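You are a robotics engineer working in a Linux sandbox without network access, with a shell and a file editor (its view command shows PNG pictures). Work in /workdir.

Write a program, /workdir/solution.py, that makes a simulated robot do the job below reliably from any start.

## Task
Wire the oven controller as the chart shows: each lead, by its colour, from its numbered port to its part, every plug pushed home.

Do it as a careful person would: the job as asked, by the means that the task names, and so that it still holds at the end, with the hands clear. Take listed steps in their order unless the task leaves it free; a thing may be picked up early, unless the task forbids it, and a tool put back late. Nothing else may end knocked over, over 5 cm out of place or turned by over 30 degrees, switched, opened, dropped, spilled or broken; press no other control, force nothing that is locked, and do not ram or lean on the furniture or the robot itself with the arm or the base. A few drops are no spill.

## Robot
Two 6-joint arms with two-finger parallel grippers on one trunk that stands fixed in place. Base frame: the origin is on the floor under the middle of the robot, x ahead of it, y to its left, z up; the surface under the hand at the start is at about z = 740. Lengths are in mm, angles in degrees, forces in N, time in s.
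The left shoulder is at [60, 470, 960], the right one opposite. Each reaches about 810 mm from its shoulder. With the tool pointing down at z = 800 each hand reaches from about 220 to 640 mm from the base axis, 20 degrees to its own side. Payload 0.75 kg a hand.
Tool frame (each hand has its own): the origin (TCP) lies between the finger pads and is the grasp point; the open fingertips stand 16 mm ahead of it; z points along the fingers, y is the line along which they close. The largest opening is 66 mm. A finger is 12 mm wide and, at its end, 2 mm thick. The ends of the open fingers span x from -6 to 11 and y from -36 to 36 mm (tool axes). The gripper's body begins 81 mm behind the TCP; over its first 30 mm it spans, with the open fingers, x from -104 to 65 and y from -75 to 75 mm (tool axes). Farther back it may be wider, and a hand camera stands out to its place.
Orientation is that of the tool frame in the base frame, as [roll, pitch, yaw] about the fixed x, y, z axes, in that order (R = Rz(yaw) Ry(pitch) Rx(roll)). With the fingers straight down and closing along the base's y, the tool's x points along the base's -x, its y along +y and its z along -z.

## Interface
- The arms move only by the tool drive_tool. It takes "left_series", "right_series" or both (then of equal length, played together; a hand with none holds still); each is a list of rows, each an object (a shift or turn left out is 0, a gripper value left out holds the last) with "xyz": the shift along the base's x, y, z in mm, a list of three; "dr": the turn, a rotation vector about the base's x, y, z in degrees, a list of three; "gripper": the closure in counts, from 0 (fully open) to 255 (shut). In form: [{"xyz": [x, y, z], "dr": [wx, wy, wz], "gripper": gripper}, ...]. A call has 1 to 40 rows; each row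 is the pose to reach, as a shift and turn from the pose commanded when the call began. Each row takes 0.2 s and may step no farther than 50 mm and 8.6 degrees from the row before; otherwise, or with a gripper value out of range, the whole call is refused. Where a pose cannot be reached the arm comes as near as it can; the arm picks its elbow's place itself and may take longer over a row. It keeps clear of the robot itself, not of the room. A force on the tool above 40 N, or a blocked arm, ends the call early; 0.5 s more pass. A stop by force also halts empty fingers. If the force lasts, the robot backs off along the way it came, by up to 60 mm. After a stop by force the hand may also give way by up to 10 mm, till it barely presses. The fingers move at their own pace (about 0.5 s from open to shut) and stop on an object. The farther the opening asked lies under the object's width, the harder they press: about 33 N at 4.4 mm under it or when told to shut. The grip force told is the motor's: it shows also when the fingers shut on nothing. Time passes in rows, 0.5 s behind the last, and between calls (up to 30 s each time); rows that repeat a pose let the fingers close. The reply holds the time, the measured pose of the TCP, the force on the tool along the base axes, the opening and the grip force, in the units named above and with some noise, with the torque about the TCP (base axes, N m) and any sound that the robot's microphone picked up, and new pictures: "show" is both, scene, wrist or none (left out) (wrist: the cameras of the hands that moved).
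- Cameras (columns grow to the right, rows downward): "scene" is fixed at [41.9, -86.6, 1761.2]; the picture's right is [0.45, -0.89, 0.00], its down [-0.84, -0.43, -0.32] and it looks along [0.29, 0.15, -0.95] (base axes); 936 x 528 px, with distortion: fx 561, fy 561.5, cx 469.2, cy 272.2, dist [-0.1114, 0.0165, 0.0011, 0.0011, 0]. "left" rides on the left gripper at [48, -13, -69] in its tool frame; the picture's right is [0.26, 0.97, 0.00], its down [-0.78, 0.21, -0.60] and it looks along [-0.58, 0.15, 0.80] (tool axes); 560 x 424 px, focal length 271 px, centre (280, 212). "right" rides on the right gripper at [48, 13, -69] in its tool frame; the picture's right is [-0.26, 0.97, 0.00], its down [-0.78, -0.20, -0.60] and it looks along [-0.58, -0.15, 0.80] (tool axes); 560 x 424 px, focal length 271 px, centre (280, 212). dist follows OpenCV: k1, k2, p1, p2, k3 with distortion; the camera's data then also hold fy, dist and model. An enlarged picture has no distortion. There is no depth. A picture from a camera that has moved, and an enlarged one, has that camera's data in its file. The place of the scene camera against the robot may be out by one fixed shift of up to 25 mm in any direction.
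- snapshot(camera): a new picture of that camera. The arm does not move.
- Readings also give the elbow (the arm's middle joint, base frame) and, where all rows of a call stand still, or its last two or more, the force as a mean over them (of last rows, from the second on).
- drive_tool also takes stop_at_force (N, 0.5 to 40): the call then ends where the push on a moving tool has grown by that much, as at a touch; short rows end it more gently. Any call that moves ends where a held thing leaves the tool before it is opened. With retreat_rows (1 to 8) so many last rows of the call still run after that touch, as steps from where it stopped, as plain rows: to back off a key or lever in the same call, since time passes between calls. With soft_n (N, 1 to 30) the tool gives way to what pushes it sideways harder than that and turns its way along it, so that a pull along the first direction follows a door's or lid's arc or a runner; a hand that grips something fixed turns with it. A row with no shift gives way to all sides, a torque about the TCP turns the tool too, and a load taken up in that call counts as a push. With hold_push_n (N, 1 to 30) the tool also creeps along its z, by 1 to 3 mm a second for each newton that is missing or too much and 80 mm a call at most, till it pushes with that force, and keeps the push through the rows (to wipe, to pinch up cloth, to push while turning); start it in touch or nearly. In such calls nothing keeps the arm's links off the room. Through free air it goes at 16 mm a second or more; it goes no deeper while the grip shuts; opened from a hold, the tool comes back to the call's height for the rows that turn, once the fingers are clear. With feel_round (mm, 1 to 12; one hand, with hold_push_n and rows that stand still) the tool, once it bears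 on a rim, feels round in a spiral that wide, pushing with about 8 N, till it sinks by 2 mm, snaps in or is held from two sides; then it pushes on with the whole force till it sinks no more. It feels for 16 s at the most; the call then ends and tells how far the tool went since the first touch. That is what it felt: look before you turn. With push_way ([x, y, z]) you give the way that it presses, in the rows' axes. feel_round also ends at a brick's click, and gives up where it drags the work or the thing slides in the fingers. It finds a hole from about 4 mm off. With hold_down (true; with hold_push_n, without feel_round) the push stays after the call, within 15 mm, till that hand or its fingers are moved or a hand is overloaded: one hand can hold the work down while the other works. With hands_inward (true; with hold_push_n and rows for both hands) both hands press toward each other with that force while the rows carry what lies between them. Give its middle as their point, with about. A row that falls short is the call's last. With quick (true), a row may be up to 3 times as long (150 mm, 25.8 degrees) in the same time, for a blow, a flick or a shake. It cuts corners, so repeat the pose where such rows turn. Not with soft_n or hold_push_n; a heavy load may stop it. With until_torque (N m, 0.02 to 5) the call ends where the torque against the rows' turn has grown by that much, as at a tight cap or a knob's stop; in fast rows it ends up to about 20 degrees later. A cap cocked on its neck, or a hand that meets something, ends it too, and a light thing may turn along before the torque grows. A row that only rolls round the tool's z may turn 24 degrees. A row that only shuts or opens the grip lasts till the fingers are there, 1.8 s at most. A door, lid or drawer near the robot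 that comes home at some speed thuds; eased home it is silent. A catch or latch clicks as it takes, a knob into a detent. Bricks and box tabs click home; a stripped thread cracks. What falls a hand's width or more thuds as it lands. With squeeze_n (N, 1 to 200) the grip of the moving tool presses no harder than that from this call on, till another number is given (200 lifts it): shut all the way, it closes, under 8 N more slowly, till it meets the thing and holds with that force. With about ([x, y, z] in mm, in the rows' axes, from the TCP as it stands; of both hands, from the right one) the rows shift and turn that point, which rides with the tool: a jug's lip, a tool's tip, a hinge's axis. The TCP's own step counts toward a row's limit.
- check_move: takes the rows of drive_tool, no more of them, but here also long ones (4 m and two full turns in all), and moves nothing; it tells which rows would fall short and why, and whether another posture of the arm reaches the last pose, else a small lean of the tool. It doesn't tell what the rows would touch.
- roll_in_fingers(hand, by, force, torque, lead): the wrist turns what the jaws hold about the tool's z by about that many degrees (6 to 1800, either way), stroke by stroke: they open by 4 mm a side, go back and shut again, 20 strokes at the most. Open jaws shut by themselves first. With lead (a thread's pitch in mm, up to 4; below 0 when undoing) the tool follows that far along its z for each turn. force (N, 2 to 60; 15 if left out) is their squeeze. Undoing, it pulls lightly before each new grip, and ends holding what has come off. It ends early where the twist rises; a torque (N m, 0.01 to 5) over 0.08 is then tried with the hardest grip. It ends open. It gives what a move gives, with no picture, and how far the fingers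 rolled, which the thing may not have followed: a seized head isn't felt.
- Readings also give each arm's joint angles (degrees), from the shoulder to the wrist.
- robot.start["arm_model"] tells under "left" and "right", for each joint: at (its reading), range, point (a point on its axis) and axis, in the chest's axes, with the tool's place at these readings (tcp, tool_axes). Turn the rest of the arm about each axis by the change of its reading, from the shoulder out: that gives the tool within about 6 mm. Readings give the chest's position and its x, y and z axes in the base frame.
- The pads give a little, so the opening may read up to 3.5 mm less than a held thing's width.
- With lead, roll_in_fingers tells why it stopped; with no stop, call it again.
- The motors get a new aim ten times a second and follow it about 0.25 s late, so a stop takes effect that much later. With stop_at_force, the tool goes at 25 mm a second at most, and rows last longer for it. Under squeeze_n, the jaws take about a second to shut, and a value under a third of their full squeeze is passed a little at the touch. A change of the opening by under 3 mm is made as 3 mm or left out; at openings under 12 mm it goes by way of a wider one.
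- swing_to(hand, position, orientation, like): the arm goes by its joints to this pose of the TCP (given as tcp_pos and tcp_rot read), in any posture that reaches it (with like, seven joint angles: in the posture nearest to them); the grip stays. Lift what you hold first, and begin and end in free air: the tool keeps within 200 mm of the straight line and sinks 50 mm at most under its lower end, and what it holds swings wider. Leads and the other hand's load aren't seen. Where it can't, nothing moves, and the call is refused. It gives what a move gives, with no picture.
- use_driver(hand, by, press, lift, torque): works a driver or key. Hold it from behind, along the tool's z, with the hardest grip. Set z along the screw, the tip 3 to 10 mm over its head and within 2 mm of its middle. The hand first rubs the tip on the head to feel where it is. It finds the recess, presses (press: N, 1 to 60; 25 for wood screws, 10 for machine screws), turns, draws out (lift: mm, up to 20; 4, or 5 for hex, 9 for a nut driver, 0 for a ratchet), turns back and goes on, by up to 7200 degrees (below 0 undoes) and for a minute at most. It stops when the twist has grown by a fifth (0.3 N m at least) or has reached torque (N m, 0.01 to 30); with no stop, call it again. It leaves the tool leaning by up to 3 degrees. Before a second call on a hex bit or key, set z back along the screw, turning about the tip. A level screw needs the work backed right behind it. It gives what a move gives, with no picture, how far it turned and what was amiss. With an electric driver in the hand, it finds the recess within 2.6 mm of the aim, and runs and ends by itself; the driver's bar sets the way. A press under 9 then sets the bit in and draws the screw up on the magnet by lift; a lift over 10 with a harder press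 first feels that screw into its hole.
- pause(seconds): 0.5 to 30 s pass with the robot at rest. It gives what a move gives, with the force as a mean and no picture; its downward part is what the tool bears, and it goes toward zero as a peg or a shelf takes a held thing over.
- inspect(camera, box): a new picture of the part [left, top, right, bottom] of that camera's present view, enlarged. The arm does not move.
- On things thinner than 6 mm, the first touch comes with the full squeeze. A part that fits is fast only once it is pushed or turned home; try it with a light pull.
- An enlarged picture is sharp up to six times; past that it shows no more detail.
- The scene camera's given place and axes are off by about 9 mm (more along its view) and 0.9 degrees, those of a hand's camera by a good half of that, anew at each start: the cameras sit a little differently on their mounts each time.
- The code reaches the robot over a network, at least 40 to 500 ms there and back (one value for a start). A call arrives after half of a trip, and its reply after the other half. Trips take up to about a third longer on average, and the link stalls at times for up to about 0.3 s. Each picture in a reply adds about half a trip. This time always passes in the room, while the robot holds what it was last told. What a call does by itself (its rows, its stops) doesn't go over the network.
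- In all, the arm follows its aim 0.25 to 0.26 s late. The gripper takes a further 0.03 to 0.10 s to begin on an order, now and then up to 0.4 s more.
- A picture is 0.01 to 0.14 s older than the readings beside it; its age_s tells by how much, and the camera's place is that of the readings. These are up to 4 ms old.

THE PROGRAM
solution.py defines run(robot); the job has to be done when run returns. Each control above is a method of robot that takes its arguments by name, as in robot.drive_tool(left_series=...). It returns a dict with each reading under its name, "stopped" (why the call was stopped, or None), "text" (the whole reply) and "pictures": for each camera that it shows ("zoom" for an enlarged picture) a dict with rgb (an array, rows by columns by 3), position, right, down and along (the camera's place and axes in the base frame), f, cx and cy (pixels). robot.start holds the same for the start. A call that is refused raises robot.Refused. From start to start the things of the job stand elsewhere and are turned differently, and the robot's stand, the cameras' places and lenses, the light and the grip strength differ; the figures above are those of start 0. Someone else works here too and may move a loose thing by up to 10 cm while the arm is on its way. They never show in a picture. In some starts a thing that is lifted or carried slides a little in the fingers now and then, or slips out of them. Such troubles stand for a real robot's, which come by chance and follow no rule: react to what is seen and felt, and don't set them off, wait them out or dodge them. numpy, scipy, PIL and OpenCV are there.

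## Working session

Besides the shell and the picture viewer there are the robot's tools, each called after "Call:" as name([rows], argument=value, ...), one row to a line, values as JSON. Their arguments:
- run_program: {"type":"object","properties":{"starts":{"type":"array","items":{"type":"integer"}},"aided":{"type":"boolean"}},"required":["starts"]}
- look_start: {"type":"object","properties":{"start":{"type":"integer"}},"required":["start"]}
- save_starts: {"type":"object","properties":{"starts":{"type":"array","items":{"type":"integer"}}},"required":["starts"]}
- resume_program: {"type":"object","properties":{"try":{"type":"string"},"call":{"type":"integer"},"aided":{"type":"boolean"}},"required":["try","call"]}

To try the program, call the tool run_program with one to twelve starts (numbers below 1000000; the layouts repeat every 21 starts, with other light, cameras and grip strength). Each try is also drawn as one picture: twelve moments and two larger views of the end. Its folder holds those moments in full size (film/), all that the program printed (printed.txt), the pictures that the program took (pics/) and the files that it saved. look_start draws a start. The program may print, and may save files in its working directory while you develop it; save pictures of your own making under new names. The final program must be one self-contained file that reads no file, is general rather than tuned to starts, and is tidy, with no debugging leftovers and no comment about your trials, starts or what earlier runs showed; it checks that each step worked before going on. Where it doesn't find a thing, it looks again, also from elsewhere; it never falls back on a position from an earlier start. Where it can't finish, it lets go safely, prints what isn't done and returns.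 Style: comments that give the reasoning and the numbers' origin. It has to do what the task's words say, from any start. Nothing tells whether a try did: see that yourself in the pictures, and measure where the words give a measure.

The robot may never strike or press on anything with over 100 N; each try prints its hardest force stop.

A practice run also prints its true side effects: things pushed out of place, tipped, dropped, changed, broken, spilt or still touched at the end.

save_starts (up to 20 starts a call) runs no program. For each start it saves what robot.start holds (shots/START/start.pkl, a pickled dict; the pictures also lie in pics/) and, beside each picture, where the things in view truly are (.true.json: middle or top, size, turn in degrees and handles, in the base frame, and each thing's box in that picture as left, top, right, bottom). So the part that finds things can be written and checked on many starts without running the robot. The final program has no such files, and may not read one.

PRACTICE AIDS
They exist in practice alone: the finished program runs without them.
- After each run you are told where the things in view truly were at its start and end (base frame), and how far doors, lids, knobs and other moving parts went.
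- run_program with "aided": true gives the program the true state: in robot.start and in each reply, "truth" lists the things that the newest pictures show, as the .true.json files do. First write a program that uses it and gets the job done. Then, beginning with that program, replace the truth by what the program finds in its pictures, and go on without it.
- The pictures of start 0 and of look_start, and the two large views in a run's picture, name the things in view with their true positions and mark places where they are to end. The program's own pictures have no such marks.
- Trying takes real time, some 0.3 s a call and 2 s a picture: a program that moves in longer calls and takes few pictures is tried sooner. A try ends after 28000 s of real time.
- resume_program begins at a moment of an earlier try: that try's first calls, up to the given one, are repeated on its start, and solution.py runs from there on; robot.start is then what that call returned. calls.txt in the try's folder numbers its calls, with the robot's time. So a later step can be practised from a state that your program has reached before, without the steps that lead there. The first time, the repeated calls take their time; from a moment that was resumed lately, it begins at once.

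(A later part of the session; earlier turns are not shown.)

```bash
cd /workdir && cat src/c_models.py src/d_arms.py
```

```text
# ---------------------------------------------------------------- the board
# All work is laid out in the board's frame: the origin is on the table under
# port 3, x runs into the board, y to the left, z up. The sizes are measured
# from enlarged pictures; where the board stands is found anew on each run.

SOCKET_Z, SOCKET_RADIUS = 40.0, 3.6
PLATE_TOP, PLATE_ENDS, ROUNDING = 8.0, (-461.0, 382.0), 4.7
LABEL_Z = (63.9, 82.2)
DISPLAY = (20.8, 94.3, 79.3, 103.1)
KNOBS = {"SONDA": 160.0, "GAS": 115.0, "FAISCA": 148.0, "ALARME": 135.0}  # tops of what stands on the boxes
# name: middle y, width, depth, top, label width, colour (the table being grey 115)
BOXES = {
    "FONTE": (310.0, 99.6, 80.5, 89.4, 58.3, (40, 42, 46)),
    "SONDA": (185.0, 69.8, 80.5, 89.4, 58.3, (45, 80, 130)),
    "controller": (0.0, 210.0, 90.3, 109.4, 0, (150, 150, 150)),
    "GAS": (-195.0, 74.9, 80.5, 89.4, 58.3, (140, 115, 25)),
    "FAISCA": (-300.0, 69.8, 80.5, 89.4, 58.3, (120, 35, 35)),
    "ALARME": (-398.5, 63.2, 72.1, 89.2, 50.8, (85, 92, 105)),
}
PARTS = [name for name in BOXES if name != "controller"]
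SOCKETS = {f"port {n}": 40.0 * (3 - n) for n in range(1, 6)}
SOCKETS.update({name: BOXES[name][0] for name in PARTS})
CORNERS = np.array([[[0, y - w / 2, PLATE_TOP], [depth, y + w / 2, top]]
                    for y, w, depth, top, _, _ in BOXES.values()])
LIGHTER, DARKER, LESS_BROWN = (1, 1, 1), (-1, -1, -1), (0, 0.4, 1)
X, Y, Z = np.eye(3)


def clear_of_boxes(points, eye):
    """Which points no box hides from eye."""
    way = (eye - points)[:, None] + 1e-9
    near = (CORNERS[:, 0] + 1.5 - points[:, None]) / way
    far = (CORNERS[:, 1] - 1.5 - points[:, None]) / way
    enters, leaves = np.minimum(near, far).max(2), np.maximum(near, far).min(2)
    return ~((leaves > enters) & (leaves > 0)).any(1)


def board_outline(eye, empty=tuple(SOCKETS)):
    """Empty sockets, labels, the display, the plate's foot and the boxes' silhouettes."""
    outline = Outline()
    angle = np.linspace(0, 2 * np.pi, 16, endpoint=False)
    ring = np.outer(np.cos(angle), Y) + np.outer(np.sin(angle), Z)
    for name in empty:
        middle = np.array([0, SOCKETS[name], SOCKET_Z])
        outline.add(middle + SOCKET_RADIUS * ring, np.cross(X, ring), ring, LIGHTER)
    labels = [(y - w / 2, y + w / 2, *LABEL_Z, DARKER) for y, _, _, _, w, _ in BOXES.values() if w]
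    for y0, y1, z0, z1, step in labels + [(*DISPLAY, LIGHTER)]:
        for z, out in ((z0, -Z), (z1, Z)):
            outline.add(spaced([0, y0, z], [0, y1, z], 12), Y, out, step)
        for y, out in ((y0, -Y), (y1, Y)):
            outline.add(spaced([0, y, z0], [0, y, z1], 6), Z, out, step)
    foot = spaced([0.5, PLATE_ENDS[0], 0.8], [0.5, PLATE_ENDS[1], 0.8], 100)
    outline.add(foot, Y, -X - Z, LESS_BROWN)
    # A rounded edge shows where the line of sight grazes it.
    for core in CORNERS + [[ROUNDING], [-ROUNDING]]:
        for axis, along in enumerate((X, Y, Z)):
            for ends in ((0, 0), (0, 1), (1, 0), (1, 1)):
                pick = np.insert(ends, axis, 0)
                start = core[pick, range(3)]
                length = core[1, axis] - core[0, axis]
                out = (2 * pick - 1) * (1 - along)
                grazing = unit(np.cross(along, start - eye))
                grazing *= np.sign(grazing @ out)
                if (grazing * out > -1e-9).all():
                    edge = spaced(start, start + length * along, int(length / 9))
                    outline.add(edge + ROUNDING * grazing, along, grazing)
    model = outline.arrays()
    return model[:, clear_of_boxes(model[0], eye)]


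def board_patches(eye):
    """Points on the board's faces with their tones, for a first rough match."""
    points, colours = [], []

    def patch(low, high, colour, pitch=9.0):
        grid = [spaced(a, b, max(1, int((b - a) / pitch))) for a, b in zip(low, high)]
        grid = np.stack(np.meshgrid(*grid), -1).reshape(-1, 3)
        points.append(grid)
        colours.append(np.tile(colour, (len(grid), 1)))

    for (low, high), (y, _, _, top, label, colour) in zip(CORNERS, BOXES.values()):
        patch(low, [0, high[1], 53 if label else 30], colour)
        patch([0, low[1], top], high, 1.25 * np.array(colour), 14)
        if label:
            patch([0, y - label / 2, LABEL_Z[0]], [0, y + label / 2, LABEL_Z[1]], (130, 130, 130), 6)
    patch([0, DISPLAY[0], DISPLAY[2]], [0, DISPLAY[1], DISPLAY[3]], (40, 35, 35), 7)
    patch([0, PLATE_ENDS[0], 5], [0, PLATE_ENDS[1], 5], (125, 98, 70))
    patch([-22, PLATE_ENDS[0], 0], [-22, PLATE_ENDS[1], 0], (115, 115, 115))
    for (left, _), (_, right) in zip(CORNERS, CORNERS[1:]):
        patch([0, right[1], PLATE_TOP], [30, left[1], PLATE_TOP], (110, 85, 60), 7)
    points, colours = np.vstack(points), np.vstack(colours)
    seen = clear_of_boxes(points, eye)
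    return points[seen], tone(colours[seen]) - tone([115, 115, 115])


def likeness(tones, expected, width=0.25):
    """1 where tones match, falling to 0; brightness counts half, as shading changes it."""
    return np.exp(-0.5 * (((tones - expected) * [0.5, 1, 1]) ** 2).sum(-1) / width ** 2)


# ---------------------------------------------------------------- a plug
# Its frame: the origin in the middle of the coloured barrel, x along the pin.
# Barrel 14 by 28 mm, pin 30 mm, black sleeve 10 mm.

BARREL_RADIUS, BARREL_HALF = 7.0, 13.9
PIN_RADIUS, PIN_TIP = 3.1, 43.5
SLEEVE_END, SLEEVE_RADII = -24.0, (3.0, 3.85)
HOME = PIN_TIP - BARREL_HALF  # the tip's depth when the barrel meets the face
# colour: its two hue values against the table's grey (medians of some 40 plugs each)
HUES = {"red": (1.0, 0.07), "green": (-0.75, 0.55), "blue": (-0.4, -0.56), "yellow": (0.18, 1.1)}
COLOURS = [*HUES, "white"]
# colour: how red, green and blue change from the barrel to something grey
FADING = {"red": (-2, 1, 1), "green": (1, -1.6, 0.4), "blue": (1, 0.3, -1.5),
          "yellow": (-0.7, -0.6, 1.3), "white": DARKER}


def lying(plug):
    """This pose laid flat on the table."""
    return pose(np.r_[plug[:2, 3], BARREL_RADIUS], heading_of(plug))


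def in_line(socket, depth=HOME, roll=0.0):
    """A plug on a socket's axis, its tip that far past the face."""
    return pose((depth - PIN_TIP, SOCKETS[socket], SOCKET_Z), roll=roll)


def colour_maps(tones, surround):
    """For each lead colour, 0 to 1 for how well each pixel has it. Shade and gloss
    weaken a hue but do not turn it. White is grey that is a fifth or more
    brighter than the table round it."""
    hue, maps = tones[..., 1:], {}
    for colour, (a, b) in HUES.items():
        along, across = (hue @ way / (a * a + b * b) for way in ((a, b), (-b, a)))
        maps[colour] = np.clip(4 * along - 1, 0, 1) * np.clip(3 - 8 * np.abs(across) / (0.4 + np.abs(along)), 0, 1)
    grey = np.clip(3 - 15 * np.linalg.norm(hue, axis=-1), 0, 1)
    maps["white"] = grey * np.clip(8 * (tones[..., 0] - surround) - 1, 0, 1)
    return {colour: np.float32(shares) for colour, shares in maps.items()}


def plug_outline(eye, colour):
    outline = Outline()
    distance = np.hypot(eye[1], eye[2])
    toward = np.array([0, eye[1], eye[2]]) / distance
    across = np.cross(X, toward)

    def sides(x0, x1, r0, r1, count, step):
        x, r = spaced(x0, x1, count)[:, None], spaced(r0, r1, count)[:, None]
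        taper = (r1 - r0) / (x1 - x0)
        cosine = np.clip((r0 + taper * (eye[0] - x0)) / distance, -0.95, 0.95)
        for side in (-1, 1):
            out = cosine * toward + side * np.sqrt(1 - cosine ** 2) * across
            outline.add(x * X + r * out, X + taper * out, out, step)

    def rim(x, radius, facing, count, step):
        # Of an end that faces the eye the far half is silhouette, else the near half.
        angle = np.linspace(-1.15, 1.15, count) + np.pi * (facing * (eye[0] - x) > 0)
        out = np.outer(np.cos(angle), toward) + np.outer(np.sin(angle), across)
        along = np.cross(X, out)
        corner = (x - 0.8 * facing) * X + (radius - 0.8) * out  # rims are rounded by 0.8 mm
        grazing = unit(np.cross(along, corner - eye))
        grazing *= np.sign((grazing * (facing * X + out)).sum(1))[:, None]
        outline.add(corner + 0.8 * grazing, along, grazing, step)

    sides(-BARREL_HALF + 1, BARREL_HALF - 1, BARREL_RADIUS, BARREL_RADIUS, 14, FADING[colour])
    for facing in (-1, 1):
        rim(facing * BARREL_HALF, BARREL_RADIUS, facing, 13, FADING[colour])
    sides(BARREL_HALF, PIN_TIP, PIN_RADIUS, PIN_RADIUS, 12, (0, 0, 0))  # bright metal may be lighter or darker
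    rim(PIN_TIP, PIN_RADIUS, 1, 9, (0, 0, 0))
    sides(SLEEVE_END, -BARREL_HALF, *SLEEVE_RADII, 6, LIGHTER)
    if eye[0] < -BARREL_HALF:
        angle = np.linspace(-1.3, 1.3, 11)
        out = np.outer(np.cos(angle), toward) + np.outer(np.sin(angle), across)
        outline.add(-(BARREL_HALF + 0.3) * X + SLEEVE_RADII[1] * out, np.cross(X, out), out, LIGHTER)
    # Drop the points whose line of sight runs through another piece of the plug.
    model = outline.arrays()
    sight = model[0][:, None] + np.linspace(0.5, 40, 40)[:, None] * unit(eye - model[0])[:, None]
    joints = [SLEEVE_END, -BARREL_HALF, BARREL_HALF, PIN_TIP + 0.1]
    piece = np.searchsorted(joints, sight[..., 0])
    radius = np.array([2.6, 3.7, BARREL_RADIUS + 0.2, PIN_RADIUS + 0.2, 0])[piece]
    other = piece != np.searchsorted(joints, model[0][:, :1])
    return model[:, ~(other & (np.hypot(sight[..., 1], sight[..., 2]) < radius)).any(1)]


# ---------------------------------------------------------------- the fingers
# Each is a wedge, measured from pictures at several openings (tool frame).

WIDEST = 66.0
TIP_FRONT, TIP_BACK, TIP_Z, TIP_THICK = -1.8, 8.1, 16.0, 2.06
FRONT_EDGE = np.array([-0.355, 0.098, -1])  # from the tip up the inner face
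BACK_EDGE = np.array([0.204, 0.426, -1])  # from the tip up the outer face


def finger_outline(opening):
    outline = Outline()
    for side in (-1, 1):
        mirror = np.array([1, side, 1])
        front = np.array([TIP_FRONT, opening / 2, TIP_Z]) * mirror
        back = np.array([TIP_BACK, opening / 2, TIP_Z]) * mirror
        outer = back + side * TIP_THICK * Y
        outline.add(spaced(front, front + 44 * FRONT_EDGE * mirror, 20), FRONT_EDGE * mirror, -side * Y, LIGHTER)
        outline.add(spaced(outer, outer + 32 * BACK_EDGE * mirror, 20), BACK_EDGE * mirror, side * Y + Z, LIGHTER)
        outline.add(spaced(front, back, 10), X, -side * Y, LIGHTER)
    return outline.arrays()


def clear_of_fingers(points, eye, opening):
    """Which points between the fingers they do not hide from eye."""
    sight = points[:, None] + np.linspace(0.02, 0.6, 40)[:, None] * (eye - points)[:, None]
    x, y, up = sight[..., 0], np.abs(sight[..., 1]) - opening / 2, TIP_Z - sight[..., 2]
    return ~((up > 0) & (x > TIP_FRONT + up * FRONT_EDGE[0] - 0.5) & (x < TIP_BACK + up * BACK_EDGE[0] + 0.5)
             & (y > up * FRONT_EDGE[1] - 0.3) & (y < TIP_THICK + up * BACK_EDGE[1])).any(1)


def mask_fingers(view, mount, opening, margin=0.5):
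    """Takes the fingers, grown by margin mm, and their round roots out of view.free."""
    for side in (-1, 1):
        def section(up):
            front, back = TIP_FRONT + up * FRONT_EDGE[0], TIP_BACK + up * BACK_EDGE[0]
            inner = opening / 2 + up * FRONT_EDGE[1] - margin
            outer = opening / 2 + TIP_THICK + up * BACK_EDGE[1] + margin
            return [(x, side * y, TIP_Z - up) for x in (front - margin, back + margin) for y in (inner, outer)]
        root = [(x, side * (opening / 2 + y), z) for x, z in ((29, -42), (29, -60), (10, -30), (-25, -70))
                for y in (8, 60)]
        for solid in (section(-margin) + section(80), root):
            uv = np.clip(view.pixels(mount, solid), -5000, 5000)
            cv2.fillConvexPoly(view.free, cv2.convexHull(np.int32(np.round(uv))), 0)


FINGERS_DOWN = np.diag([-1.0, 1, -1, 1])


def hand_pose(position=(0, 0, 0), heading=0.0, lean=0.0):
    """The tool with its fingers down, their tips swung forward by lean."""
    return pose(position, heading, lean) @ FINGERS_DOWN


def grip_on_plug(lean, along=0.0, heading=0.0):
    """The tool's pose in a lying plug's frame: the middle of the fingertips' 10 mm
    on the barrel, and their lower corner 1 mm over the table."""
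    past_axis = (BARREL_RADIUS - 1 - 5 * np.sin(np.radians(lean))) / np.cos(np.radians(lean))
    return hand_pose((along, 0, 0), heading, lean) @ pose((-(TIP_FRONT + TIP_BACK) / 2, 0, past_axis - TIP_Z))


def hand_points(opening):
    """Points on the parts of the hand that could touch the board, as the other hand's camera shows them."""
    def sheet(xs, ys, z):
        return [(x, y, z) for x in np.linspace(*xs, 4) for y in np.arange(ys[0], ys[1] + 1, 12.5)]
    fingers = [(x, side * (opening / 2 + y), TIP_Z - up) for up in range(0, 70, 8) for side in (-1, 1)
               for x in (TIP_FRONT + up * FRONT_EDGE[0], TIP_BACK + up * BACK_EDGE[0])
               for y in (0, TIP_THICK + min(up, 40) * BACK_EDGE[1])]
    rail, housing = sheet((-30, 30), (-75, 75), -81), sheet((-104, -55), (-25, 25), -100)
    return np.array(fingers + rail + housing + sheet((40, 65), (-25, 25), -62))


def clearance(tool, points, wired):
    """How far these points of the hand stay from the board and the plugs in it."""
    solids = [*CORNERS, [[0, PLATE_ENDS[0], 0], [100, PLATE_ENDS[1], PLATE_TOP]]]
    solids += [[[22, SOCKETS[name] - 18, 0], [58, SOCKETS[name] + 18, top]] for name, top in KNOBS.items()]
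    solids += [[[SLEEVE_END - BARREL_HALF, SOCKETS[name] - BARREL_RADIUS, SOCKET_Z - BARREL_RADIUS],
                [0, SOCKETS[name] + BARREL_RADIUS, SOCKET_Z + BARREL_RADIUS]] for name in wired]
    solids, points = np.array(solids), carry(tool, points)[:, None]
    return np.maximum(solids[:, 0] - points, points - solids[:, 1]).max(2).min()


# ---------------------------------------------------------------- the arms

TURNING = [0, 1, 3, 4, 5, 6]  # the third of the seven joint readings is fixed


class Kinematics:
    """The arm as robot.start describes it, in the base frame."""

    def __init__(self, model, chest):
        self.rest = np.array(model["at"])[TURNING]
        self.points = carry(chest, model["point"])[TURNING]
        self.axes = unit(np.array(model["axis"])[TURNING]) @ chest[:3, :3].T
        self.tool = chest @ frame(np.transpose(model["tool_axes"]), model["tcp"])
        self.shoulder = self.points[1]
        chain = [self.shoulder, self.points[2], self.points[4], self.tool[:3, 3]]
        self.upper, self.fore, self.hand = np.linalg.norm(np.diff(chain, axis=0), axis=1)

    def forward(self, joints):
        """The tool's pose, and its change for a degree of each joint."""
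        T, axes, points = np.eye(4), [], []
        for axis, point, R in zip(self.axes, self.points, turn(self.axes * (joints - self.rest)[:, None])):
            axes.append(T[:3, :3] @ axis)
            points.append(carry(T, point))
            link = pose(point - R @ point)
            link[:3, :3] = R
            T = T @ link
        T = T @ self.tool
        return T, np.vstack([np.transpose(axes), np.radians(np.cross(axes, T[:3, 3] - points)).T])

    def inverse(self, goal, joints):
        """The joint angles for goal, in the posture of the given ones."""
        for _ in range(40):
            T, slopes = self.forward(joints)
            step = np.linalg.solve(slopes.T @ slopes + 1e-3 * np.eye(6), slopes.T @ gap(goal, T))
            joints = joints + step / max(1, np.abs(step).max() / 15)
            if np.abs(step).max() < 1e-3:
                break
        return joints

    def strain(self, T):
        """For one pose or many: 0 where it is easy, about 1 near the limits,
        infinite past them. A stretched arm reads much friction as force, and a
        straight wrist has to spin for every small move."""
        backward, fingers = T[..., :3, 0], T[..., :3, 2]
        wrist = T[..., :3, 3] - self.hand * fingers - self.shoulder
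        reach = np.linalg.norm(wrist, axis=-1)
        slack, out = self.upper + self.fore - reach, unit(wrist * [1, 1, 0])
        cosine = (reach ** 2 + self.fore ** 2 - self.upper ** 2) / (2 * reach * self.fore)
        rise = (np.arcsin(wrist[..., 2] / reach) - np.arccos(np.clip(cosine, -1, 1)))[..., None]
        forearm, under = np.cos(rise) * out + np.sin(rise) * Z, np.sin(rise) * out - np.cos(rise) * Z
        bend = np.degrees(np.arccos(np.clip((forearm * fingers).sum(-1), -1, 1)))
        # The hand must not lean past the forearm, nor face backward: either winds a joint up.
        wound = ((under * fingers).sum(-1) < -0.03) | ((out * backward).sum(-1) > 0.5)
        # Low down, the robot keeps the hand's body off its own stand (limits from check_move).
        stand = np.where(T[..., 2, 3] < 850, T[..., 0, 3] - 85 * fingers[..., 0] - 245, np.inf)
        strain = sum((np.maximum(0, easy - margin) / scale) ** 2
                     for margin, easy, scale in ((slack, 110, 75), (bend, 24, 12), (stand, 18, 14)))
        return np.where((slack < 22) | (reach < 170) | (bend < 14) | (stand < 3) | wound, np.inf, strain)


class Calibration:
    """A Kalman filter for where the board stands and what the joints' readings
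    are off by. Each arm has six steady offsets, and six small ones that hold only
    near the posture of its last picture (sag and play)."""

    STEADY = np.array([1.5, 1.5, 1.5, 3.0, 3.0, 3.0])  # degrees; the hand is off by 2 to 6
    LOCAL = np.array([0.10, 0.15, 0.25, 0.25, 0.2, 0.25])  # scatter left by steady offsets

    def __init__(self, place, heading):
        self.state = np.r_[heading, place, np.zeros(24)]
        # The scene camera places the board to about 25 mm; the table's height is given.
        spread = np.r_[2.0, 25, 25, 3, self.STEADY, self.LOCAL, self.STEADY, self.LOCAL]
        self.covariance = np.diag(spread ** 2)
        self.posture = {}

    @staticmethod
    def slots(side):
        first = 4 if side == "left" else 16
        return slice(first, first + 6), slice(first + 6, first + 12)

    def board(self):
        return pose(self.state[1:4], self.state[0])

    def memory(self, side, joints):
        return np.exp(-np.linalg.norm(joints - self.posture.get(side, joints)) / 50)

    def offsets(self, side, joints):
        steady, local = self.slots(side)
        return self.state[steady] + self.memory(side, joints) * self.state[local]

    def predict(self, arm):
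        """The camera's pose on the board, its slopes to the state, and its covariance."""
        steady, local = self.slots(arm.side)
        kept = max(self.memory(arm.side, arm.joints) - 0.01, 0)
        self.posture[arm.side] = arm.joints
        self.state[local] *= kept
        self.covariance[local] *= kept
        self.covariance[:, local] *= kept
        self.covariance[local, local] += np.diag((1 - kept ** 2) * self.LOCAL ** 2)
        camera = arm.camera()
        slopes = np.zeros((6, len(self.state)))
        for k in [*range(4), *range(steady.start, steady.stop)]:
            self.state[k] += 0.01
            slopes[:, k] = gap(arm.camera(), camera) / 0.01
            self.state[k] -= 0.01
        slopes[:, local] = slopes[:, steady]
        return camera, slopes, slopes @ self.covariance @ slopes.T + 1e-4 * np.eye(6)

    def update(self, slopes, prior, fit):
        gain = self.covariance @ slopes.T @ np.linalg.inv(prior)
        self.state += gain @ fit.x
        self.covariance -= gain @ (prior - fit.covariance) @ gain.T


class Play:
    """How far each joint trails its command. Friction holds a joint until the
    command is half a band ahead of the band's middle, which gravity shifts. Both
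    are learnt from every free move, by a Kalman filter for each joint."""

    HALF = np.array([0.17, 1.2, 0.45, 0.17, 0.19, 0.2])  # degrees, from moves to and fro
    SAG = np.array([0, 0.31, 0, 0, 0, 0])  # the shoulder's, in degrees for each mm that a degree lifts the elbow
    SCATTER = np.array([0.10, 0.13, 0.15, 0.3, 0.2, 0.35])  # what this model leaves unexplained

    def __init__(self):
        self.state = np.c_[np.zeros(6), self.HALF]
        self.covariance = np.array([np.diag([1.0, 0.2 * half]) ** 2 for half in self.HALF])

    @staticmethod
    def ways(step):
        """Each joint's direction; one that is as good as there rests inside its band."""
        return np.clip(step / 0.06, -1, 1)

    def sag(self, slopes):
        return self.SAG * (slopes[5, 1] - slopes[5, 2])

    def lead(self, ways, slopes):
        return self.sag(slopes) + self.state[:, 0] + ways * self.state[:, 1]

    def doubt(self):
        self.covariance[:, 0, 0] += 0.5 ** 2

    def learn(self, ways, lags, travel):
        self.covariance[:, 0, 0] += 0.04 ** 2 + (0.015 * travel) ** 2
        self.covariance[:, 1, 1] += (0.002 * travel * self.HALF) ** 2
        for j in np.flatnonzero(np.abs(ways) > 0.5):
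            slopes = np.array([1, ways[j]])
            spread = self.covariance[j] @ slopes
            gain = spread / (slopes @ spread + self.SCATTER[j] ** 2)
            bound = 3 * np.sqrt(slopes @ spread + self.SCATTER[j] ** 2)  # more is a tug, not friction
            self.state[j] += gain * np.clip(lags[j] - slopes @ self.state[j], -bound, bound)
            self.covariance[j] -= np.outer(gain, spread)
```

```bash
cd /workdir && cat src/e_seeing.py src/f_hand.py
```

```text
# ---------------------------------------------------------------- finding things


def board_score(view, camera):
    """A score for many changes of the camera's pose: how well the board's colours then fit."""
    points, expected = board_patches(camera[:3, 3])
    tones = view.tones()

    def score(changes):
        uv = view.pixels_for(camera, changes, points)
        return (view.shows(uv) * (likeness(sample(tones, uv), expected) - 0.4)).sum(1)
    return score


def find_board(view, seed):
    """The board's place and heading in the base frame, roughly, from the scene camera.
    The search spreads over what the arms can reach of a table at z = 740."""
    guess = pose((520, 0, 740))
    camera = inv(guess) @ view.told
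    score = board_score(view, camera)

    def fitness(places):
        rotvec = np.outer(-places[:, 2], Z)
        eyes = np.einsum("nij,nj->ni", turn(rotvec), camera[:3, 3] - places * [1, 1, 0])
        return score(np.c_[rotvec, eyes - camera[:3, 3]]) - places[:, 2] ** 2

    best, _ = search(fitness, np.array([70, 130, 3.0]), [(1, 4000), (0.3, 1000), (0.1, 500), (0.03, 300)], seed)
    return guess[:3, 3] + best * [1, 1, 0], best[2]


def find_mount(view, nominal, opening):
    """Where a hand camera really sits, from the fingers' edges; None if they do not show well."""
    model = finger_outline(opening)
    brightness = np.log(view.rgb.mean(2) + 20)

    def contrast(shifts):
        outside, inside = (sample(brightness, view.pixels_for(nominal, np.c_[0 * shifts, shifts], points))
                           for points in (model[0] + model[2], model[0] - model[2]))
        return np.clip(outside - inside, -0.5, 0.5).sum(1)

    spread = np.array([0.3, 0.3, 0.3, 4.5, 4.5, 4.5])  # a good half of the scene camera's error
    shift, _ = search(contrast, spread[3:], [(1, 2500), (0.35, 800), (0.12, 400)])
    fit = Fit([view], lambda eye: model, lambda x: nudge(nominal, x), np.diag(spread ** 2),
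              (4, 3, 2, 2), np.r_[0, 0, 0, shift])
    log('mount', fit.x, fit.found, fit.share)
    return nudge(nominal, fit.x) if fit.share > 0.7 else None


def fit_plug(view, camera, colour, guess, spread, reaches):
    """A plug's pose near guess and its Fit. spread is for x, y, z, heading and pitch."""
    def place(x):
        return guess @ pose(x[:3], x[3], x[4])
    fit = Fit([view], lambda eye: plug_outline(eye, colour), lambda x: inv(place(x)) @ camera,
              np.diag(np.square(spread)), reaches)
    return place(fit.x), fit


def find_barrel(view, camera, colour, guess, spread, shows, least_share):
    """The pose of a plug that is held in line, by the pads or by a socket, or None.
    spread tells how far it may have slid, sunk and pitched from guess, shows(points)
    what is not hidden."""
    def outline(eye, plug):
        model = plug_outline(eye, colour)
        return model[:, shows(carry(plug, model[0]))]

    local, spread = inv(guess) @ camera, np.array(spread, float)
    points, _, outward, steps = outline(local[:3, 3], guess)
    if len(points) < 22:
        return None
    pixel = np.linalg.norm(local[:3, 3]) / view.f  # mm
    soft = cv2.GaussianBlur(view.rgb, (0, 0), max(0.22 / pixel, 0.6))

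    def contrast(slips):
        rotvec = np.outer(slips[:, 2], Y)
        eyes = np.einsum("nij,nj->ni", turn(rotvec), local[:3, 3] - slips[:, [0, 0, 1]] * [1, 0, 1])
        changes = np.c_[rotvec, eyes - local[:3, 3]]
        outside, inside = (sample(soft, view.pixels_for(local, changes, points + way * outward))
                           for way in (0.5, -0.5))
        rise = np.where(steps.any(1), ((outside - inside) * steps).sum(2), np.linalg.norm(outside - inside, axis=2))
        return np.tanh(rise / 20).sum(1) - 0.3 * ((slips / spread) ** 2).sum(1)

    (x, z, pitch), _ = search(contrast, spread, [(1, 3000), (0.25, 800), (0.08, 400)])
    rough = guess @ pose((x, 0, z), pitch=pitch)

    def place(x):
        return rough @ pose(x[:3], x[3], x[4])
    fit = Fit([view], lambda eye: outline(eye, rough), lambda x: inv(place(x)) @ camera,
              np.diag(np.square([1.5, 0.5, spread[1] / 2, 0.8, spread[2] / 2])),
              np.array([2.5, 1.5, 1, 0.8]) * max(view.f / 271, 2))
    log('barrel', colour, np.array([x, z, pitch]), fit.x, fit.found, fit.share)
    return place(fit.x) if fit.found >= 22 and fit.share > least_share else None


Plug = namedtuple("Plug", "colour pose")


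class TopView:
    """The table in front of the board as if seen from straight above, a pixel to
    the mm, at the height of a lying plug's axis. Rows run along x, columns along y."""

    CORNER, SHAPE = np.array([-330.0, -600.0]), (330, 1160)
    GRID = np.dstack([*(np.indices(SHAPE) + CORNER[:, None, None]), np.full(SHAPE, BARREL_RADIUS)])

    def __init__(self, view, camera):
        self.view, self.camera = view, camera
        uv = np.clip(view.pixels(camera, self.GRID), -9, 9999)
        sight = self.GRID - camera[:3, 3]
        # Beyond 1.6 mm a pixel, or seen flatter than 30 degrees, a barrel is too vague.
        self.seen = view.shows(uv) & (np.linalg.norm(sight, axis=2) < min(1.6 * view.f, 2 * camera[2, 3]))
        tones = sample(view.tones(), uv) * self.seen[..., None]
        filled = np.where(self.seen, tones[..., 0], np.median(tones[..., 0][self.seen]) if self.seen.any() else 0)
        surround = cv2.medianBlur(np.uint8(np.clip(filled * 80 + 160, 0, 255)), 61) / 80 - 2
        self.colours = {c: shares * self.seen for c, shares in colour_maps(tones, surround).items()}
        self.dark = np.float32(np.clip(2.5 * (surround - filled) - 0.5, 0, 1))

    @classmethod
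    def at(cls, image, places, points):
        """A map's values at points (x, y) of a thing, for each of its places (x, y, heading)."""
        points, places = np.asarray(points, float), np.atleast_2d(places)
        turned = np.exp(1j * np.radians(places[:, 2:])) * (points[:, 0] + 1j * points[:, 1])
        rows, columns = places[:, :1] + turned.real, places[:, 1:2] + turned.imag
        return sample(image, np.stack([columns - cls.CORNER[1], rows - cls.CORNER[0]], -1))

    def shows(self, plug):
        corners = [(x, y) for x in (SLEEVE_END, 22) for y in (-BARREL_RADIUS, BARREL_RADIUS)]
        return self.at(np.float32(self.seen), flat(plug), corners).min() > 0.5

    def behind(self, colour, points, plug):
        """How much of this colour, the plug's own barrel apart, shows in the line of
        sight through points at any height; NaN where unseen."""
        eye = self.camera[:3, 3]
        landing = eye + (points - eye) * (eye[2] - BARREL_RADIUS) / (eye[2] - points[..., 2:])
        uv = np.clip(landing[..., 1::-1] - self.CORNER[::-1], -9, 9999)
        inside = ((uv > 0) & (uv < self.SHAPE[::-1])).all(-1) & (sample(np.float32(self.seen), uv) > 0.99)
        own = (colour == plug.colour) & (np.abs(carry(inv(plug.pose), landing)) < (21, 12, 9)).all(-1)
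        return np.where(inside, sample(self.colours[colour], uv) * ~own, np.nan)

    def plug_score(self, colour, places):
        """Colour on the barrel, none beside it or on the pin, a dark sleeve, then the cord."""
        def mean(image, xs, ys):
            return self.at(image, places, [(x, y) for x in xs for y in ys]).mean(1)
        shares = self.colours[colour]
        return (mean(shares, (-11, -6, 0, 6, 11), (-4.5, 0, 4.5)) - mean(shares, (-10, 0, 10), (-11, 11))
                - 0.5 * mean(shares, (20, 24, 28), (-3, 3)) + 0.2 * mean(shares, (-29, -32), (-1, 1))
                + 0.5 * mean(self.dark * (1 - shares), (-22, -20, -18), (-1, 1)))

    def plugs(self):
        """The plugs that lie in view, the clearest first."""
        found = []
        for colour, shares in self.colours.items():
            # A barrel fills a square of 9 mm, a cord of 4 mm does not.
            solid = np.uint8(cv2.blur(shares, (9, 9)) > 0.7)
            count, _, sizes, middles = cv2.connectedComponentsWithStats(solid)
            for k in sorted(range(1, count), key=lambda k: -sizes[k, cv2.CC_STAT_AREA])[:6]:
                start = np.r_[middles[k, ::-1] + self.CORNER, 0]
                best, score = search(lambda x: self.plug_score(colour, start + x), np.array([5, 5, 120.0]),
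                                     [(1, 1500), (0.15, 300), (0.04, 150)])
                x, y, heading = start + best
                guess = pose((x, y, BARREL_RADIUS), heading)
                if score < 0.9 or not self.shows(guess) or any(apart(guess, other.pose) < 12 for _, other in found):
                    continue
                plug, fit = fit_plug(self.view, self.camera, colour, guess, (2, 2, 0.7, 6, 2), (4, 3, 2, 2))
                log('  blob', colour, np.array([x, y, wrapped(heading)]), score, fit.x, fit.found, fit.share)
                # What seems to lie partly inside the board is plugged in, or is a piece of the board.
                inside = carry(plug, [PIN_TIP * X, (SLEEVE_END - 15) * X])[:, 0].max() > 6
                if fit.found >= 35 and fit.share > 0.5 and not inside:
                    found.append((score + fit.share, Plug(colour, lying(plug))))
        return [plug for _, plug in sorted(found, key=lambda pair: -pair[0])]


class Cords:
    """The cords round a lying plug. A cord is where every view shows its
    colour in the line of sight, which finds hanging ones as well as lying ones."""

    GRID = np.stack(np.meshgrid(np.arange(-24, 47, 2), np.arange(-20, 21, 2), np.arange(-4, 39, 3),
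                                indexing="ij"), -1)

    def __init__(self, plug, tops):
        points = carry(plug.pose, self.GRID)
        agreed = [np.fmin.reduce([top.behind(colour, points, plug) for top in tops]) for colour in COLOURS]
        filled = np.nan_to_num(agreed).max(0)
        self.x, self.y = self.GRID[..., 0, 0], self.GRID[..., 0, 1]
        self.any_height = filled.max(2)
        self.low = (filled * (self.GRID[..., 2] < 11)).max(2)  # on the table or on the barrel

    def near(self):
        """Whether a cord comes where the fingers or the pin could catch it."""
        return (self.any_height[(np.abs(self.y) <= 14) & (self.x > -14)] > 0.5).sum() >= 4

    def way_in(self, random):
        """Where along the barrel, and how far aside, the shut fingertips come down
        clear of cords. A little behind the middle leaves room to slide under the push."""
        def cost(along, aside):
            lengthwise = np.exp(-((self.x - along) / 8) ** 4)
            tips, swept = lengthwise * np.exp(-((self.y - aside) / 5) ** 2), lengthwise * (np.abs(self.y) < 15)
            return (np.average(self.any_height, weights=tips) + 2 * np.average(self.low, weights=swept)
                    + ((along + 2) / 30) ** 2 + (aside / 40) ** 2 + 0.01 * random.random())
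        return min(((along, aside) for along in range(-8, 5, 2) for aside in range(-8, 9, 2)), key=lambda at: cost(*at))
class Trouble(Exception):
    """A step has not worked out; the plan is made anew from what is then seen."""


class HeldBack(Trouble):
    """A hand has not got where it was sent: something is in its way, or a cord is caught."""


class Arm:
    """One arm with its hand and camera. Poses are in the board's frame and true,
    that is, with the calibration's offsets taken in."""

    STIFFNESS = np.array([2.7, 4.0, 6.0, 1.1, 1.8, 1.3])  # N m a degree: the readings' torque over the joints' lag
    TRAVEL_Z = 120.0  # here the rail and the housing pass over the tallest knob

    def __init__(self, robot, side):
        self.robot, self.side, self.calibration = robot, side, None
        chest = frame(np.transpose(robot.start["chest axes"]), robot.start["chest position"])
        self.kinematics = Kinematics(robot.start["arm_model"][side], chest)
        self.play = Play()
        self.read(robot.start)
        self.aim = self.resting_aim()  # the pose last commanded, from which the rows count
        self.nominal = self.mount = inv(self.told) @ View(robot.start["pictures"][side]).told

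    def read(self, reply):
        axes = Rotation.from_euler("xyz", reply[self.side + "_tcp_rot"], degrees=True).as_matrix()
        self.told = frame(axes, reply[self.side + "_tcp_pos"])
        self.joints = self.kinematics.inverse(self.told, np.array(reply[self.side + "_joint angles"])[TURNING])
        self.opening = reply[self.side + "_opening"]
        self.force = np.array(reply[self.side + "_contact_force"])

    def resting_aim(self):
        """The command that holds a hand at rest here, with each joint in the middle of its play."""
        slopes = self.kinematics.forward(self.joints)[1]
        return self.kinematics.forward(self.joints + self.play.lead(0, slopes))[0]

    def tool(self):
        true = self.joints + self.calibration.offsets(self.side, self.joints)
        return inv(self.calibration.board()) @ self.kinematics.forward(true)[0]

    def camera(self):
        return self.tool() @ self.mount

    def joints_for(self, goal, near):
        true = self.kinematics.inverse(self.calibration.board() @ goal, near)
        return true - self.calibration.offsets(self.side, near)

    def strain(self, goal):
        return self.kinematics.strain(self.calibration.board() @ goal)

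    def ways(self, start, end):
        """The way each joint turns from one pose to the other."""
        joints = self.joints_for(start, self.joints)
        return Play.ways(self.joints_for(end, joints) - joints)

    def reading(self, start, end, push):
        """The force that the motors will tell on this way: the push and their own friction."""
        slopes = self.kinematics.forward(self.joints_for(start, self.joints))[1]
        levers = np.vstack([slopes[:3], np.degrees(slopes[3:]) / 1000])
        friction = np.linalg.solve(levers.T, self.ways(start, end) * Play.HALF * self.STIFFNESS)
        return np.linalg.norm(friction[3:] + push * X)

    def holds(self):
        """The pads give, so a barrel of 14 mm reads as about 12.5."""
        return 10.5 < self.opening < 14

    def picture(self):
        picture = self.robot.snapshot(camera=self.side)["pictures"][self.side]
        view = View(picture)
        mask_fingers(view, self.mount, self.opening)
        record(self, view, picture)
        return view

    def find_held(self, colour, expected):
        """The held plug's pose in the tool's frame, from an enlarged picture of the fingertips."""
        picture = self.robot.inspect(camera=self.side, box=[180, 100, 392, 260])["pictures"]["zoom"]
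        record(self, View(picture), picture)
        held = find_barrel(View(picture), self.mount, colour, expected, (4, 2.5, 8),
                           lambda points: clear_of_fingers(points, self.mount[:3, 3], self.opening), 0.42)
        if held is None:
            raise Trouble(f"the {colour} plug does not sit well in the fingers")
        return held

    def locate(self, view, wired):
        """Improves the calibration with what the picture shows of the board."""
        camera, slopes, prior = self.calibration.predict(self)
        start, reaches = None, (5, 3, 2, 2)
        if np.sqrt(np.trace(prior[:3, :3])) > 1.0:  # degrees; too vague to go for the nearest edges
            root, score = np.linalg.cholesky(prior), board_score(view, camera)
            best, _ = search(lambda z: score(z @ root.T) - 0.5 * (z ** 2).sum(1), np.ones(6),
                             [(1, 2000), (0.4, 800), (0.2, 400), (0.1, 300), (0.05, 300)])
            start, reaches = root @ best, (8, 6, 4, 3, 2, 2)
        empty = [name for name in SOCKETS if name not in wired]
        fit = Fit([view], lambda eye: board_outline(eye, empty), lambda x: nudge(camera, x), prior, reaches, start)
        good = fit.found >= 20 and fit.share > 0.5 if start is None else fit.found >= 100 and fit.share > 0.7
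        log('locate', self.side, fit.x, fit.found, fit.share, good)
        if good:
            self.calibration.update(slopes, prior, fit)
        return good

    def send(self, aims, opening=None):
        """Drives through commanded poses. Gives the reply; its "stopped" tells of an early end."""
        steps = []
        for before, aim in zip([self.aim] + aims, aims):
            change = gap(aim, before)
            count = int(max(np.linalg.norm(change[3:]) / 48, np.linalg.norm(change[:3]) / 8.3)) + 1
            steps += [nudge(before, change * k / count) for k in range(1, count + 1)]
        grip = {} if opening is None else {"gripper": int(round(255 * (1 - opening / WIDEST)))}
        for first in range(0, len(steps), 40):
            changes = [gap(step, self.aim) for step in steps[first:first + 40]]
            rows = [{"xyz": change[3:].tolist(), "dr": change[:3].tolist(), **grip} for change in changes]
            reply = self.robot.drive_tool(**{self.side + "_series": rows})
            self.read(reply)
            self.aim = nudge(self.aim, changes[-1])
            log('send', self.side, len(rows), self.tool()[:3, 3], 'q', self.joints.round(), 'lag', self.kinematics.inverse(self.aim, self.joints) - self.joints, 'F', self.force, self.opening, reply['stopped'] or '', *[l for l in reply['text'].split('\n') if 'heard' in l])
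            if reply["stopped"] or "out of reach" in reply["text"] or apart(self.aim, self.told) > 70:
                self.aim = self.resting_aim()  # the robot has given up the pose that was asked
                self.play.doubt()
                break
        return reply

    def go(self, *goals, pace=35.0, ways=None, push=None, opening=None, within=25.0):
        """Straight lines through the goals, pace mm a row, each joint commanded
        ahead by its play in the way it turns (or in the given ways). With push, a
        force along x in N, the hand is in touch with something: each joint then also gets
        the command that its share of that load bends out of it, so the hand stays in line."""
        here, joints, aims = self.tool(), self.joints, []
        first = joints
        for goal in goals:
            change = gap(goal, here)
            count = int(max(np.linalg.norm(change[3:]) / pace, np.linalg.norm(change[:3]) / 6)) + 1
            for k in range(1, count + 1):
                before, joints = joints, self.joints_for(nudge(here, change * k / count), joints)
                turning = Play.ways((joints - before) * count) if ways is None else ways
                slopes = self.kinematics.forward(joints)[1]
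                lead = self.play.lead(turning, slopes)
                if push is not None:
                    lead += np.degrees(slopes[3:].T) / 1000 @ self.calibration.board()[:3, 0] * push / self.STIFFNESS
                aims.append(self.kinematics.forward(joints + lead)[0])
            here = goal
        reply = self.send(aims + aims[-1:], opening)
        log('   miss', gap(self.tool(), here))
        if push is None:
            held_back = apart(here, self.tool()) > within
            if held_back:
                self.play.doubt()  # it may be the play that is wrong, and not the hand that is caught
            if apart(self.aim, aims[-1]) < 0.01:
                moved = (self.joints - first) * turning > 0.03
                lags = self.kinematics.inverse(self.aim, self.joints) - self.joints - self.play.sag(slopes)
                self.play.learn(turning if ways is None else turning * moved, lags, np.linalg.norm(joints - first))
            if held_back or reply["stopped"]:
                raise HeldBack(f"the {self.side} hand was held back")
        return reply

    def creep(self, *goals):
        """A call for each 20 mm, so that a cord drawing taut is felt before it is tugged."""
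        for goal in goals:
            start = self.tool()
            change = gap(goal, start)
            count = int(np.linalg.norm(change[3:]) / 20) + 1
            for k in range(1, count + 1):
                self.go(nudge(start, change * k / count), within=10)

    def facing(self, place):
        """The level way from the shoulder to place, and its heading."""
        way = unit((place - carry(inv(self.calibration.board()), self.kinematics.shoulder)) * [1, 1, 0])
        return way, np.degrees(np.arctan2(way[1], way[0]))

    def travel(self, goal, opening=None, wary=False):
        """Up, across and down to goal. A long turn goes by way of facing outward,
        as the other way round would wind the wrist up."""
        start, end = (shifted(T, max(self.TRAVEL_Z - T[2, 3], 0) * Z) for T in (self.tool(), goal))
        way = [start, end]
        if np.linalg.norm(gap(end, start)[:3]) > 100:
            middle = (start + end)[:3, 3] / 2
            way.insert(1, hand_pose(middle, self.facing(middle)[1]))
        way = [T for T in way if min(apart(T, self.tool()), apart(T, goal)) > 10]
        if wary:
            self.creep(*way, goal)
        else:
            self.go(*way, goal, pace=45, opening=opening)

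    def outlook(self, place, height):
        """A pose from which place shows in the half of the picture that the fingers
        leave free: between straight under the camera and 35 degrees ahead."""
        way, heading = self.facing(place)
        poses = []
        for back, lean in ((0.2, 0), (0.4, 0), (0.6, 8), (0.8, 15), (1.1, 25)):
            x, y, _ = place - back * height * way
            poses.append(hand_pose((min(x, -45), y, height), heading, lean))
        return poses[np.argmin(self.strain(np.array(poses)) + 0.3 * np.arange(len(poses)))]

    def open_to(self, opening):
        self.send([self.aim], opening)
```

```bash
cd /workdir && cat src/g_plan.py
```

```text
# ---------------------------------------------------------------- planning

OPEN_TO_PICK, OPEN_TO_LET_GO = 28.0, 22.0  # mm; 7 and 4 mm of air beside the barrel


class Table:
    """What the hand cameras last saw lying in front of the board."""

    def __init__(self):
        self.plugs = []  # the newest first
        self.last_y = {}  # colour: where to begin looking for a plug that has gone missing
        self.colours = {colour: np.zeros(TopView.SHAPE, np.float32) for colour in COLOURS}

    def note(self, top):
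        found = top.plugs()

        def gone(old):
            return (any(new.colour == old.colour and apart(old.pose, new.pose) < 15 for new in found)
                    or top.shows(old.pose) and top.plug_score(old.colour, flat(old.pose))[0] < 0.6)
        for old in filter(gone, self.plugs):
            self.forget(old)
        self.plugs = found + self.plugs
        for colour, shares in top.colours.items():
            self.colours[colour][top.seen] = shares[top.seen]

    def forget(self, plug):
        self.plugs = [other for other in self.plugs if other is not plug]
        self.last_y[plug.colour] = plug.pose[1, 3]

    def beside(self, plug, place):
        """How far to either side of place, which is on this plug, the axis of another one passes."""
        axis = spaced(SLEEVE_END * X, PIN_TIP * X, 12)
        points = [point for other in self.plugs if other is not plug for point in carry(inv(place) @ other.pose, axis)]
        return min((abs(y) for x, y, _ in points if abs(x) < 10), default=np.inf)

    def clutter(self, colour, places, xs, ys):
        """The part of this patch of a plug's frame that other leads cover, for each place."""
        others = np.max([shares for other, shares in self.colours.items() if other != colour], axis=0)
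        return TopView.at(others, places, [(x, y) for x in xs for y in ys]).mean(1)


def threat(places, socket, other):
    """0 to 1 for plugs lying at these places: how much the cord from socket to other
    will be in the way. It runs about like a Bezier arch 120 mm deep, and hangs in
    the air for the first 100 mm, where it would come between the fingers."""
    t = np.linspace(-0.05, 0.5, 12)
    x = SLEEVE_END - BARREL_HALF - 480 * t * (1 - t)
    y = SOCKETS[socket] + (SOCKETS[other] - SOCKETS[socket]) * t * t * (3 - 2 * t)
    away = np.hypot(places[..., :1] - x, places[..., 1:2] - y) / (18 + 30 * t)
    return (np.interp(t, (0.2, 0.35), (1, 0.3)) * np.exp(-0.5 * away ** 2)).max(-1)


# A move goes to the socket, or else to the spot; clears names the socket that it makes way for.
Move = namedtuple("Move", "cost plug arm grip socket spot clears", defaults=[None])


class Planner:
    """Chooses the next move of a lead. A plug goes straight to its socket if one
    arm can both pick it up and plug it in. Otherwise it is laid down where the
    other arm, or another grip, can take over. Costs are in units of strain."""

    # The hand's lean, and its heading against the plug's. Leaning lifts the hand's body over the boxes.
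    GRIPS = [(lean, 0) for lean in (0, 8, 15, 20, 25, 30)] + [(0, 180), (15, 180)]
    EXTRA_MOVE = 2.5

    def __init__(self, arms, table, chart, wired):
        self.table, self.chart, self.wired = table, chart, wired
        self.failures = Counter()
        # Spots lie so far from the face that the hand clears the boxes, and well inside the table's edge.
        self.spots = np.array([pose((x, y, BARREL_RADIUS), heading) for x in range(-200, -119, 16)
                               for y in range(-420, 381, 16) for heading in (0, -25, 25, -55, 55, -90, 90)])
        self.ways = [(arm, grip) for arm in arms for grip in self.GRIPS]
        self.laying = np.array([self.lay_costs(arm, self.spots, self.hold(grip)).min(0) for arm, grip in self.ways])

    @staticmethod
    def hold(grip, along=-2.0):
        return grip_on_plug(grip[0], along, grip[1])

    LAY_ROLLS = (0, -10, 10, -20, 20)

    def lay_costs(self, arm, spots, hold):
        """For each roll about the plug's axis, which lets an arm reach farther sideways."""
        return np.array([arm.strain(spots @ pose(roll=roll) @ hold) + (roll / 28) ** 2 for roll in self.LAY_ROLLS])

    def room(self, tool, opening, also=()):
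        """A cost for the hand coming within 10 mm of the board or its plugs, those in also included."""
        free = clearance(tool, hand_points(opening), [*self.wired, *also])
        return np.inf if free < 2 else (max(0, 10 - free) / 6) ** 2

    def lift(self, arm, plug, hold, also=()):
        """The cost of picking up with this hold on the plug, and the best roll. A roll
        takes the wrist off straight, but one fingertip then slides on the table."""
        options = [(np.inf, 0)]
        for roll in (0, -12, 12):
            tool = plug @ pose(roll=roll) @ hold
            cost = arm.strain(np.array([tool, shifted(tool, 45 * Z)])).max() + (roll / 12) ** 2
            if cost < min(options)[0]:
                options.append((cost + self.room(tool, OPEN_TO_PICK, also), roll))
        return min(options)

    def blocks(self, socket, plug):
        """Whether a plug in this socket would keep the hands from this loose one."""
        if apart(plug.pose, in_line(socket)) > 120:
            return False
        now, then = (min(self.lift(arm, plug.pose, self.hold(grip), also)[0] for arm, grip in self.ways)
                     for also in ((), [socket]))
        return then > now + 1.5

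    def entry(self, arm, socket, hold):
        """The cost of plugging in with this hold on the plug, and the best roll."""
        options = [(np.inf, 0)]
        for roll in range(-35, 36, 7):
            before, home = (in_line(socket, depth, roll) @ hold for depth in (-25, HOME))
            cost = 1.3 * (arm.strain(np.array([before, home])).max() + (roll / 28) ** 2)
            if cost < min(options)[0]:
                options.append((cost + self.room(home, OPEN_TO_LET_GO), roll))
        return min(options)

    def picking(self, partner):
        """The cost of picking up in each way from each spot. The cord is stiff enough
        to swing a plug that is let go about half way round to pointing away from partner."""
        places = flat(self.spots)
        natural = np.degrees(np.arctan2(places[:, 1] - partner[1, 3], 130))
        swung = self.spots.copy()
        swung[:, :3, :3] = turn(np.outer(natural - places[:, 2], Z) / 2) @ swung[:, :3, :3]
        costs = np.array([[arm.strain(spots @ self.hold(grip)) for arm, grip in self.ways]
                          for spots in (self.spots, swung)])
        return np.minimum(costs.mean(0), costs.min(0) + self.EXTRA_MOVE)

    def onward(self, socket, partner, untidy):
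        """The cost of the rest of the way to the socket: straight in, and at best,
        from the hand in each way; and from each spot."""
        entering = np.array([np.inf if grip[1] else self.entry(arm, socket, self.hold(grip))[0]
                             + ((grip[0] - 25) / 20) ** 2 for arm, grip in self.ways])
        picking, from_hand = self.picking(partner), entering
        for _ in range(2):
            from_spot = self.EXTRA_MOVE + untidy + (picking + from_hand[:, None]).min(0)
            from_hand = np.minimum(entering, (self.laying + from_spot).min(1))
        return entering, from_hand, from_spot

    def untidiness(self, colour):
        """For each spot: cords under the plug or the fingers, other plugs near, a cord left askew."""
        places = flat(self.spots)
        cost = 8 * self.table.clutter(colour, places, np.arange(-24, 44, 4), np.arange(-12, 13, 4))
        cost += 8 * self.table.clutter(colour, places, np.arange(-12, 13, 3), np.arange(-21, 22, 3))
        along = np.array([[x, 0, 0, 1] for x in (-40, -10, 15, 40)], float).T
        for other in self.table.plugs:
            offsets = (self.spots @ along)[..., None] - (other.pose @ along)[:, None]
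            cost += (np.maximum(0, 45 - np.linalg.norm(offsets, axis=1).min((1, 2))) / 10) ** 2
        return cost + (places[:, 2] / 60) ** 2

    @staticmethod
    def cord_cost(plug, partner, side, fixed):
        """The cord is 400 mm long and needs some of that for its bends: past 300 it
        drags a loose partner along, past 345 it tugs at a fixed one. Swapping the two
        ends over would twist a loop into it, so the plug keeps to its side (1 is left)."""
        end = np.r_[SLEEVE_END, 0, 0, 1]
        offset = (plug @ end - partner @ end)[..., :3]
        over = np.maximum(0, np.linalg.norm(offset, axis=-1) - 300)
        pull = np.where(over > 45, np.inf, (over / 45) ** 2) if fixed else over / 50
        return pull + np.clip((30 - side * offset[..., 1]) / 15, 0, 9)

    def free_sockets(self, colour):
        return sorted((socket for socket in self.chart[colour] if socket not in self.wired), key=SOCKETS.get)

    def loose(self, colour):
        """The lead's loose plugs as far as they are known, from right to left like its free sockets."""
        newest = [plug for plug in self.table.plugs if plug.colour == colour][:len(self.free_sockets(colour))]
        return sorted(newest, key=lambda plug: plug.pose[1, 3])

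    def all_found(self, colour):
        return len(self.loose(colour)) == len(self.free_sockets(colour))

    def moves(self, colour, danger=0.0):
        """The possible moves of this lead, the best first, each with the cost of the
        whole lead. danger is a further cost for each spot."""
        sockets, free, plugs = sorted(self.chart[colour], key=SOCKETS.get), self.free_sockets(colour), self.loose(colour)
        others = [sockets[1 - sockets.index(socket)] for socket in free]
        partners = [plug.pose for plug in plugs[::-1]] if len(plugs) == 2 else [in_line(others[0])]
        untidy = self.untidiness(colour) + danger
        routes = [self.onward(socket, partner, untidy + 3 * threat(flat(self.spots), other, socket))
                  for socket, other, partner in zip(free, others, partners)]
        failed = np.array([self.failures[colour, arm.side, grip] for arm, grip in self.ways])
        picks = [failed + [self.lift(arm, plug.pose, self.hold(grip))[0] for arm, grip in self.ways]
                 for plug in plugs]
        moves = []
        for k, (plug, socket, other, partner) in enumerate(zip(plugs, free, others, partners)):
            entering, _, from_spot = routes[k]
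            side = 1 if socket == sockets[1] else -1
            cord, seating, rest = self.cord_cost(self.spots, in_line(other), side, True), 0, 0
            if len(plugs) == 2:
                # From a spot, either end may be plugged in first.
                seating = self.cord_cost(in_line(socket), partner, side, False)
                cord = self.cord_cost(self.spots, partner, side, False) + np.minimum(seating, cord)
                rest = min((picks[1 - k] + routes[1 - k][1]).min(), 20)
                seating += self.EXTRA_MOVE * self.blocks(socket, plugs[1 - k])
            cord += np.linalg.norm((self.spots - plug.pose)[:, :3, 3], axis=1) / 300  # a long drag stirs other leads
            for way, (arm, grip) in enumerate(self.ways):
                lift, costs = rest + picks[k][way], self.laying[way] + from_spot + cord
                moves += [Move(lift + entering[way] + seating, plug, arm, grip, socket, None),
                          Move(lift + costs.min(), plug, arm, grip, None, self.spots[costs.argmin()])]
        return sorted((move for move in moves if np.isfinite(move.cost)), key=lambda move: move.cost)

    def next_move(self, colour):
        """The lead's best move; but first, plugs that it would shut in or hang its cord over are moved away."""
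        moves = self.moves(colour)
        if not moves:
            raise Trouble(f"neither hand can get at the {colour} plugs")
        socket = moves[0].socket
        if socket is not None:
            other, = set(self.chart[colour]) - {socket}
            for plug in (plug for lead in self.chart if self.all_found(lead) for plug in self.loose(lead)):
                covered = plug.colour != colour and threat(flat(plug.pose), socket, other) > 0.6
                if (plug is not moves[0].plug and self.failures[plug.colour, socket] < 2
                        and (covered or self.blocks(socket, plug))):
                    danger = sum(4 * threat(flat(self.spots), *ends) for ends in permutations(self.chart[colour]))
                    away = [move for move in self.moves(plug.colour, danger) if move.plug is plug and not move.socket]
                    if away:
                        return away[0]._replace(clears=socket)
        return moves[0]

    def refuge(self, move):
        """A clear spot near where this move's plug lay."""
        away = np.linalg.norm((self.spots - move.plug.pose)[:, :3, 3], axis=1)
        laying = self.laying[self.ways.index((move.arm, move.grip))]
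        return self.spots[np.argmin(laying + self.untidiness(move.plug.colour) + away / 25)]

    def next_lead(self, colours):
        """Of these, the first in the order that lays the fewest cords over loose plugs."""
        def harm(first, later):
            ys = [SOCKETS[socket] for socket in self.chart[first]] + [plug.pose[1, 3] for plug in self.loose(first)]
            return sum(max(threat(flat(plug.pose), *ends) for ends in permutations(self.chart[first]))
                       + 0.15 * (min(ys) < plug.pose[1, 3] < max(ys))  # the lead is dragged past it
                       for plug in self.loose(later))
        harms = {pair: harm(*pair) for pair in permutations(colours, 2)}
        return min(permutations(colours), key=lambda order: sum(harms[pair] for pair in combinations(order, 2)))[0]
```

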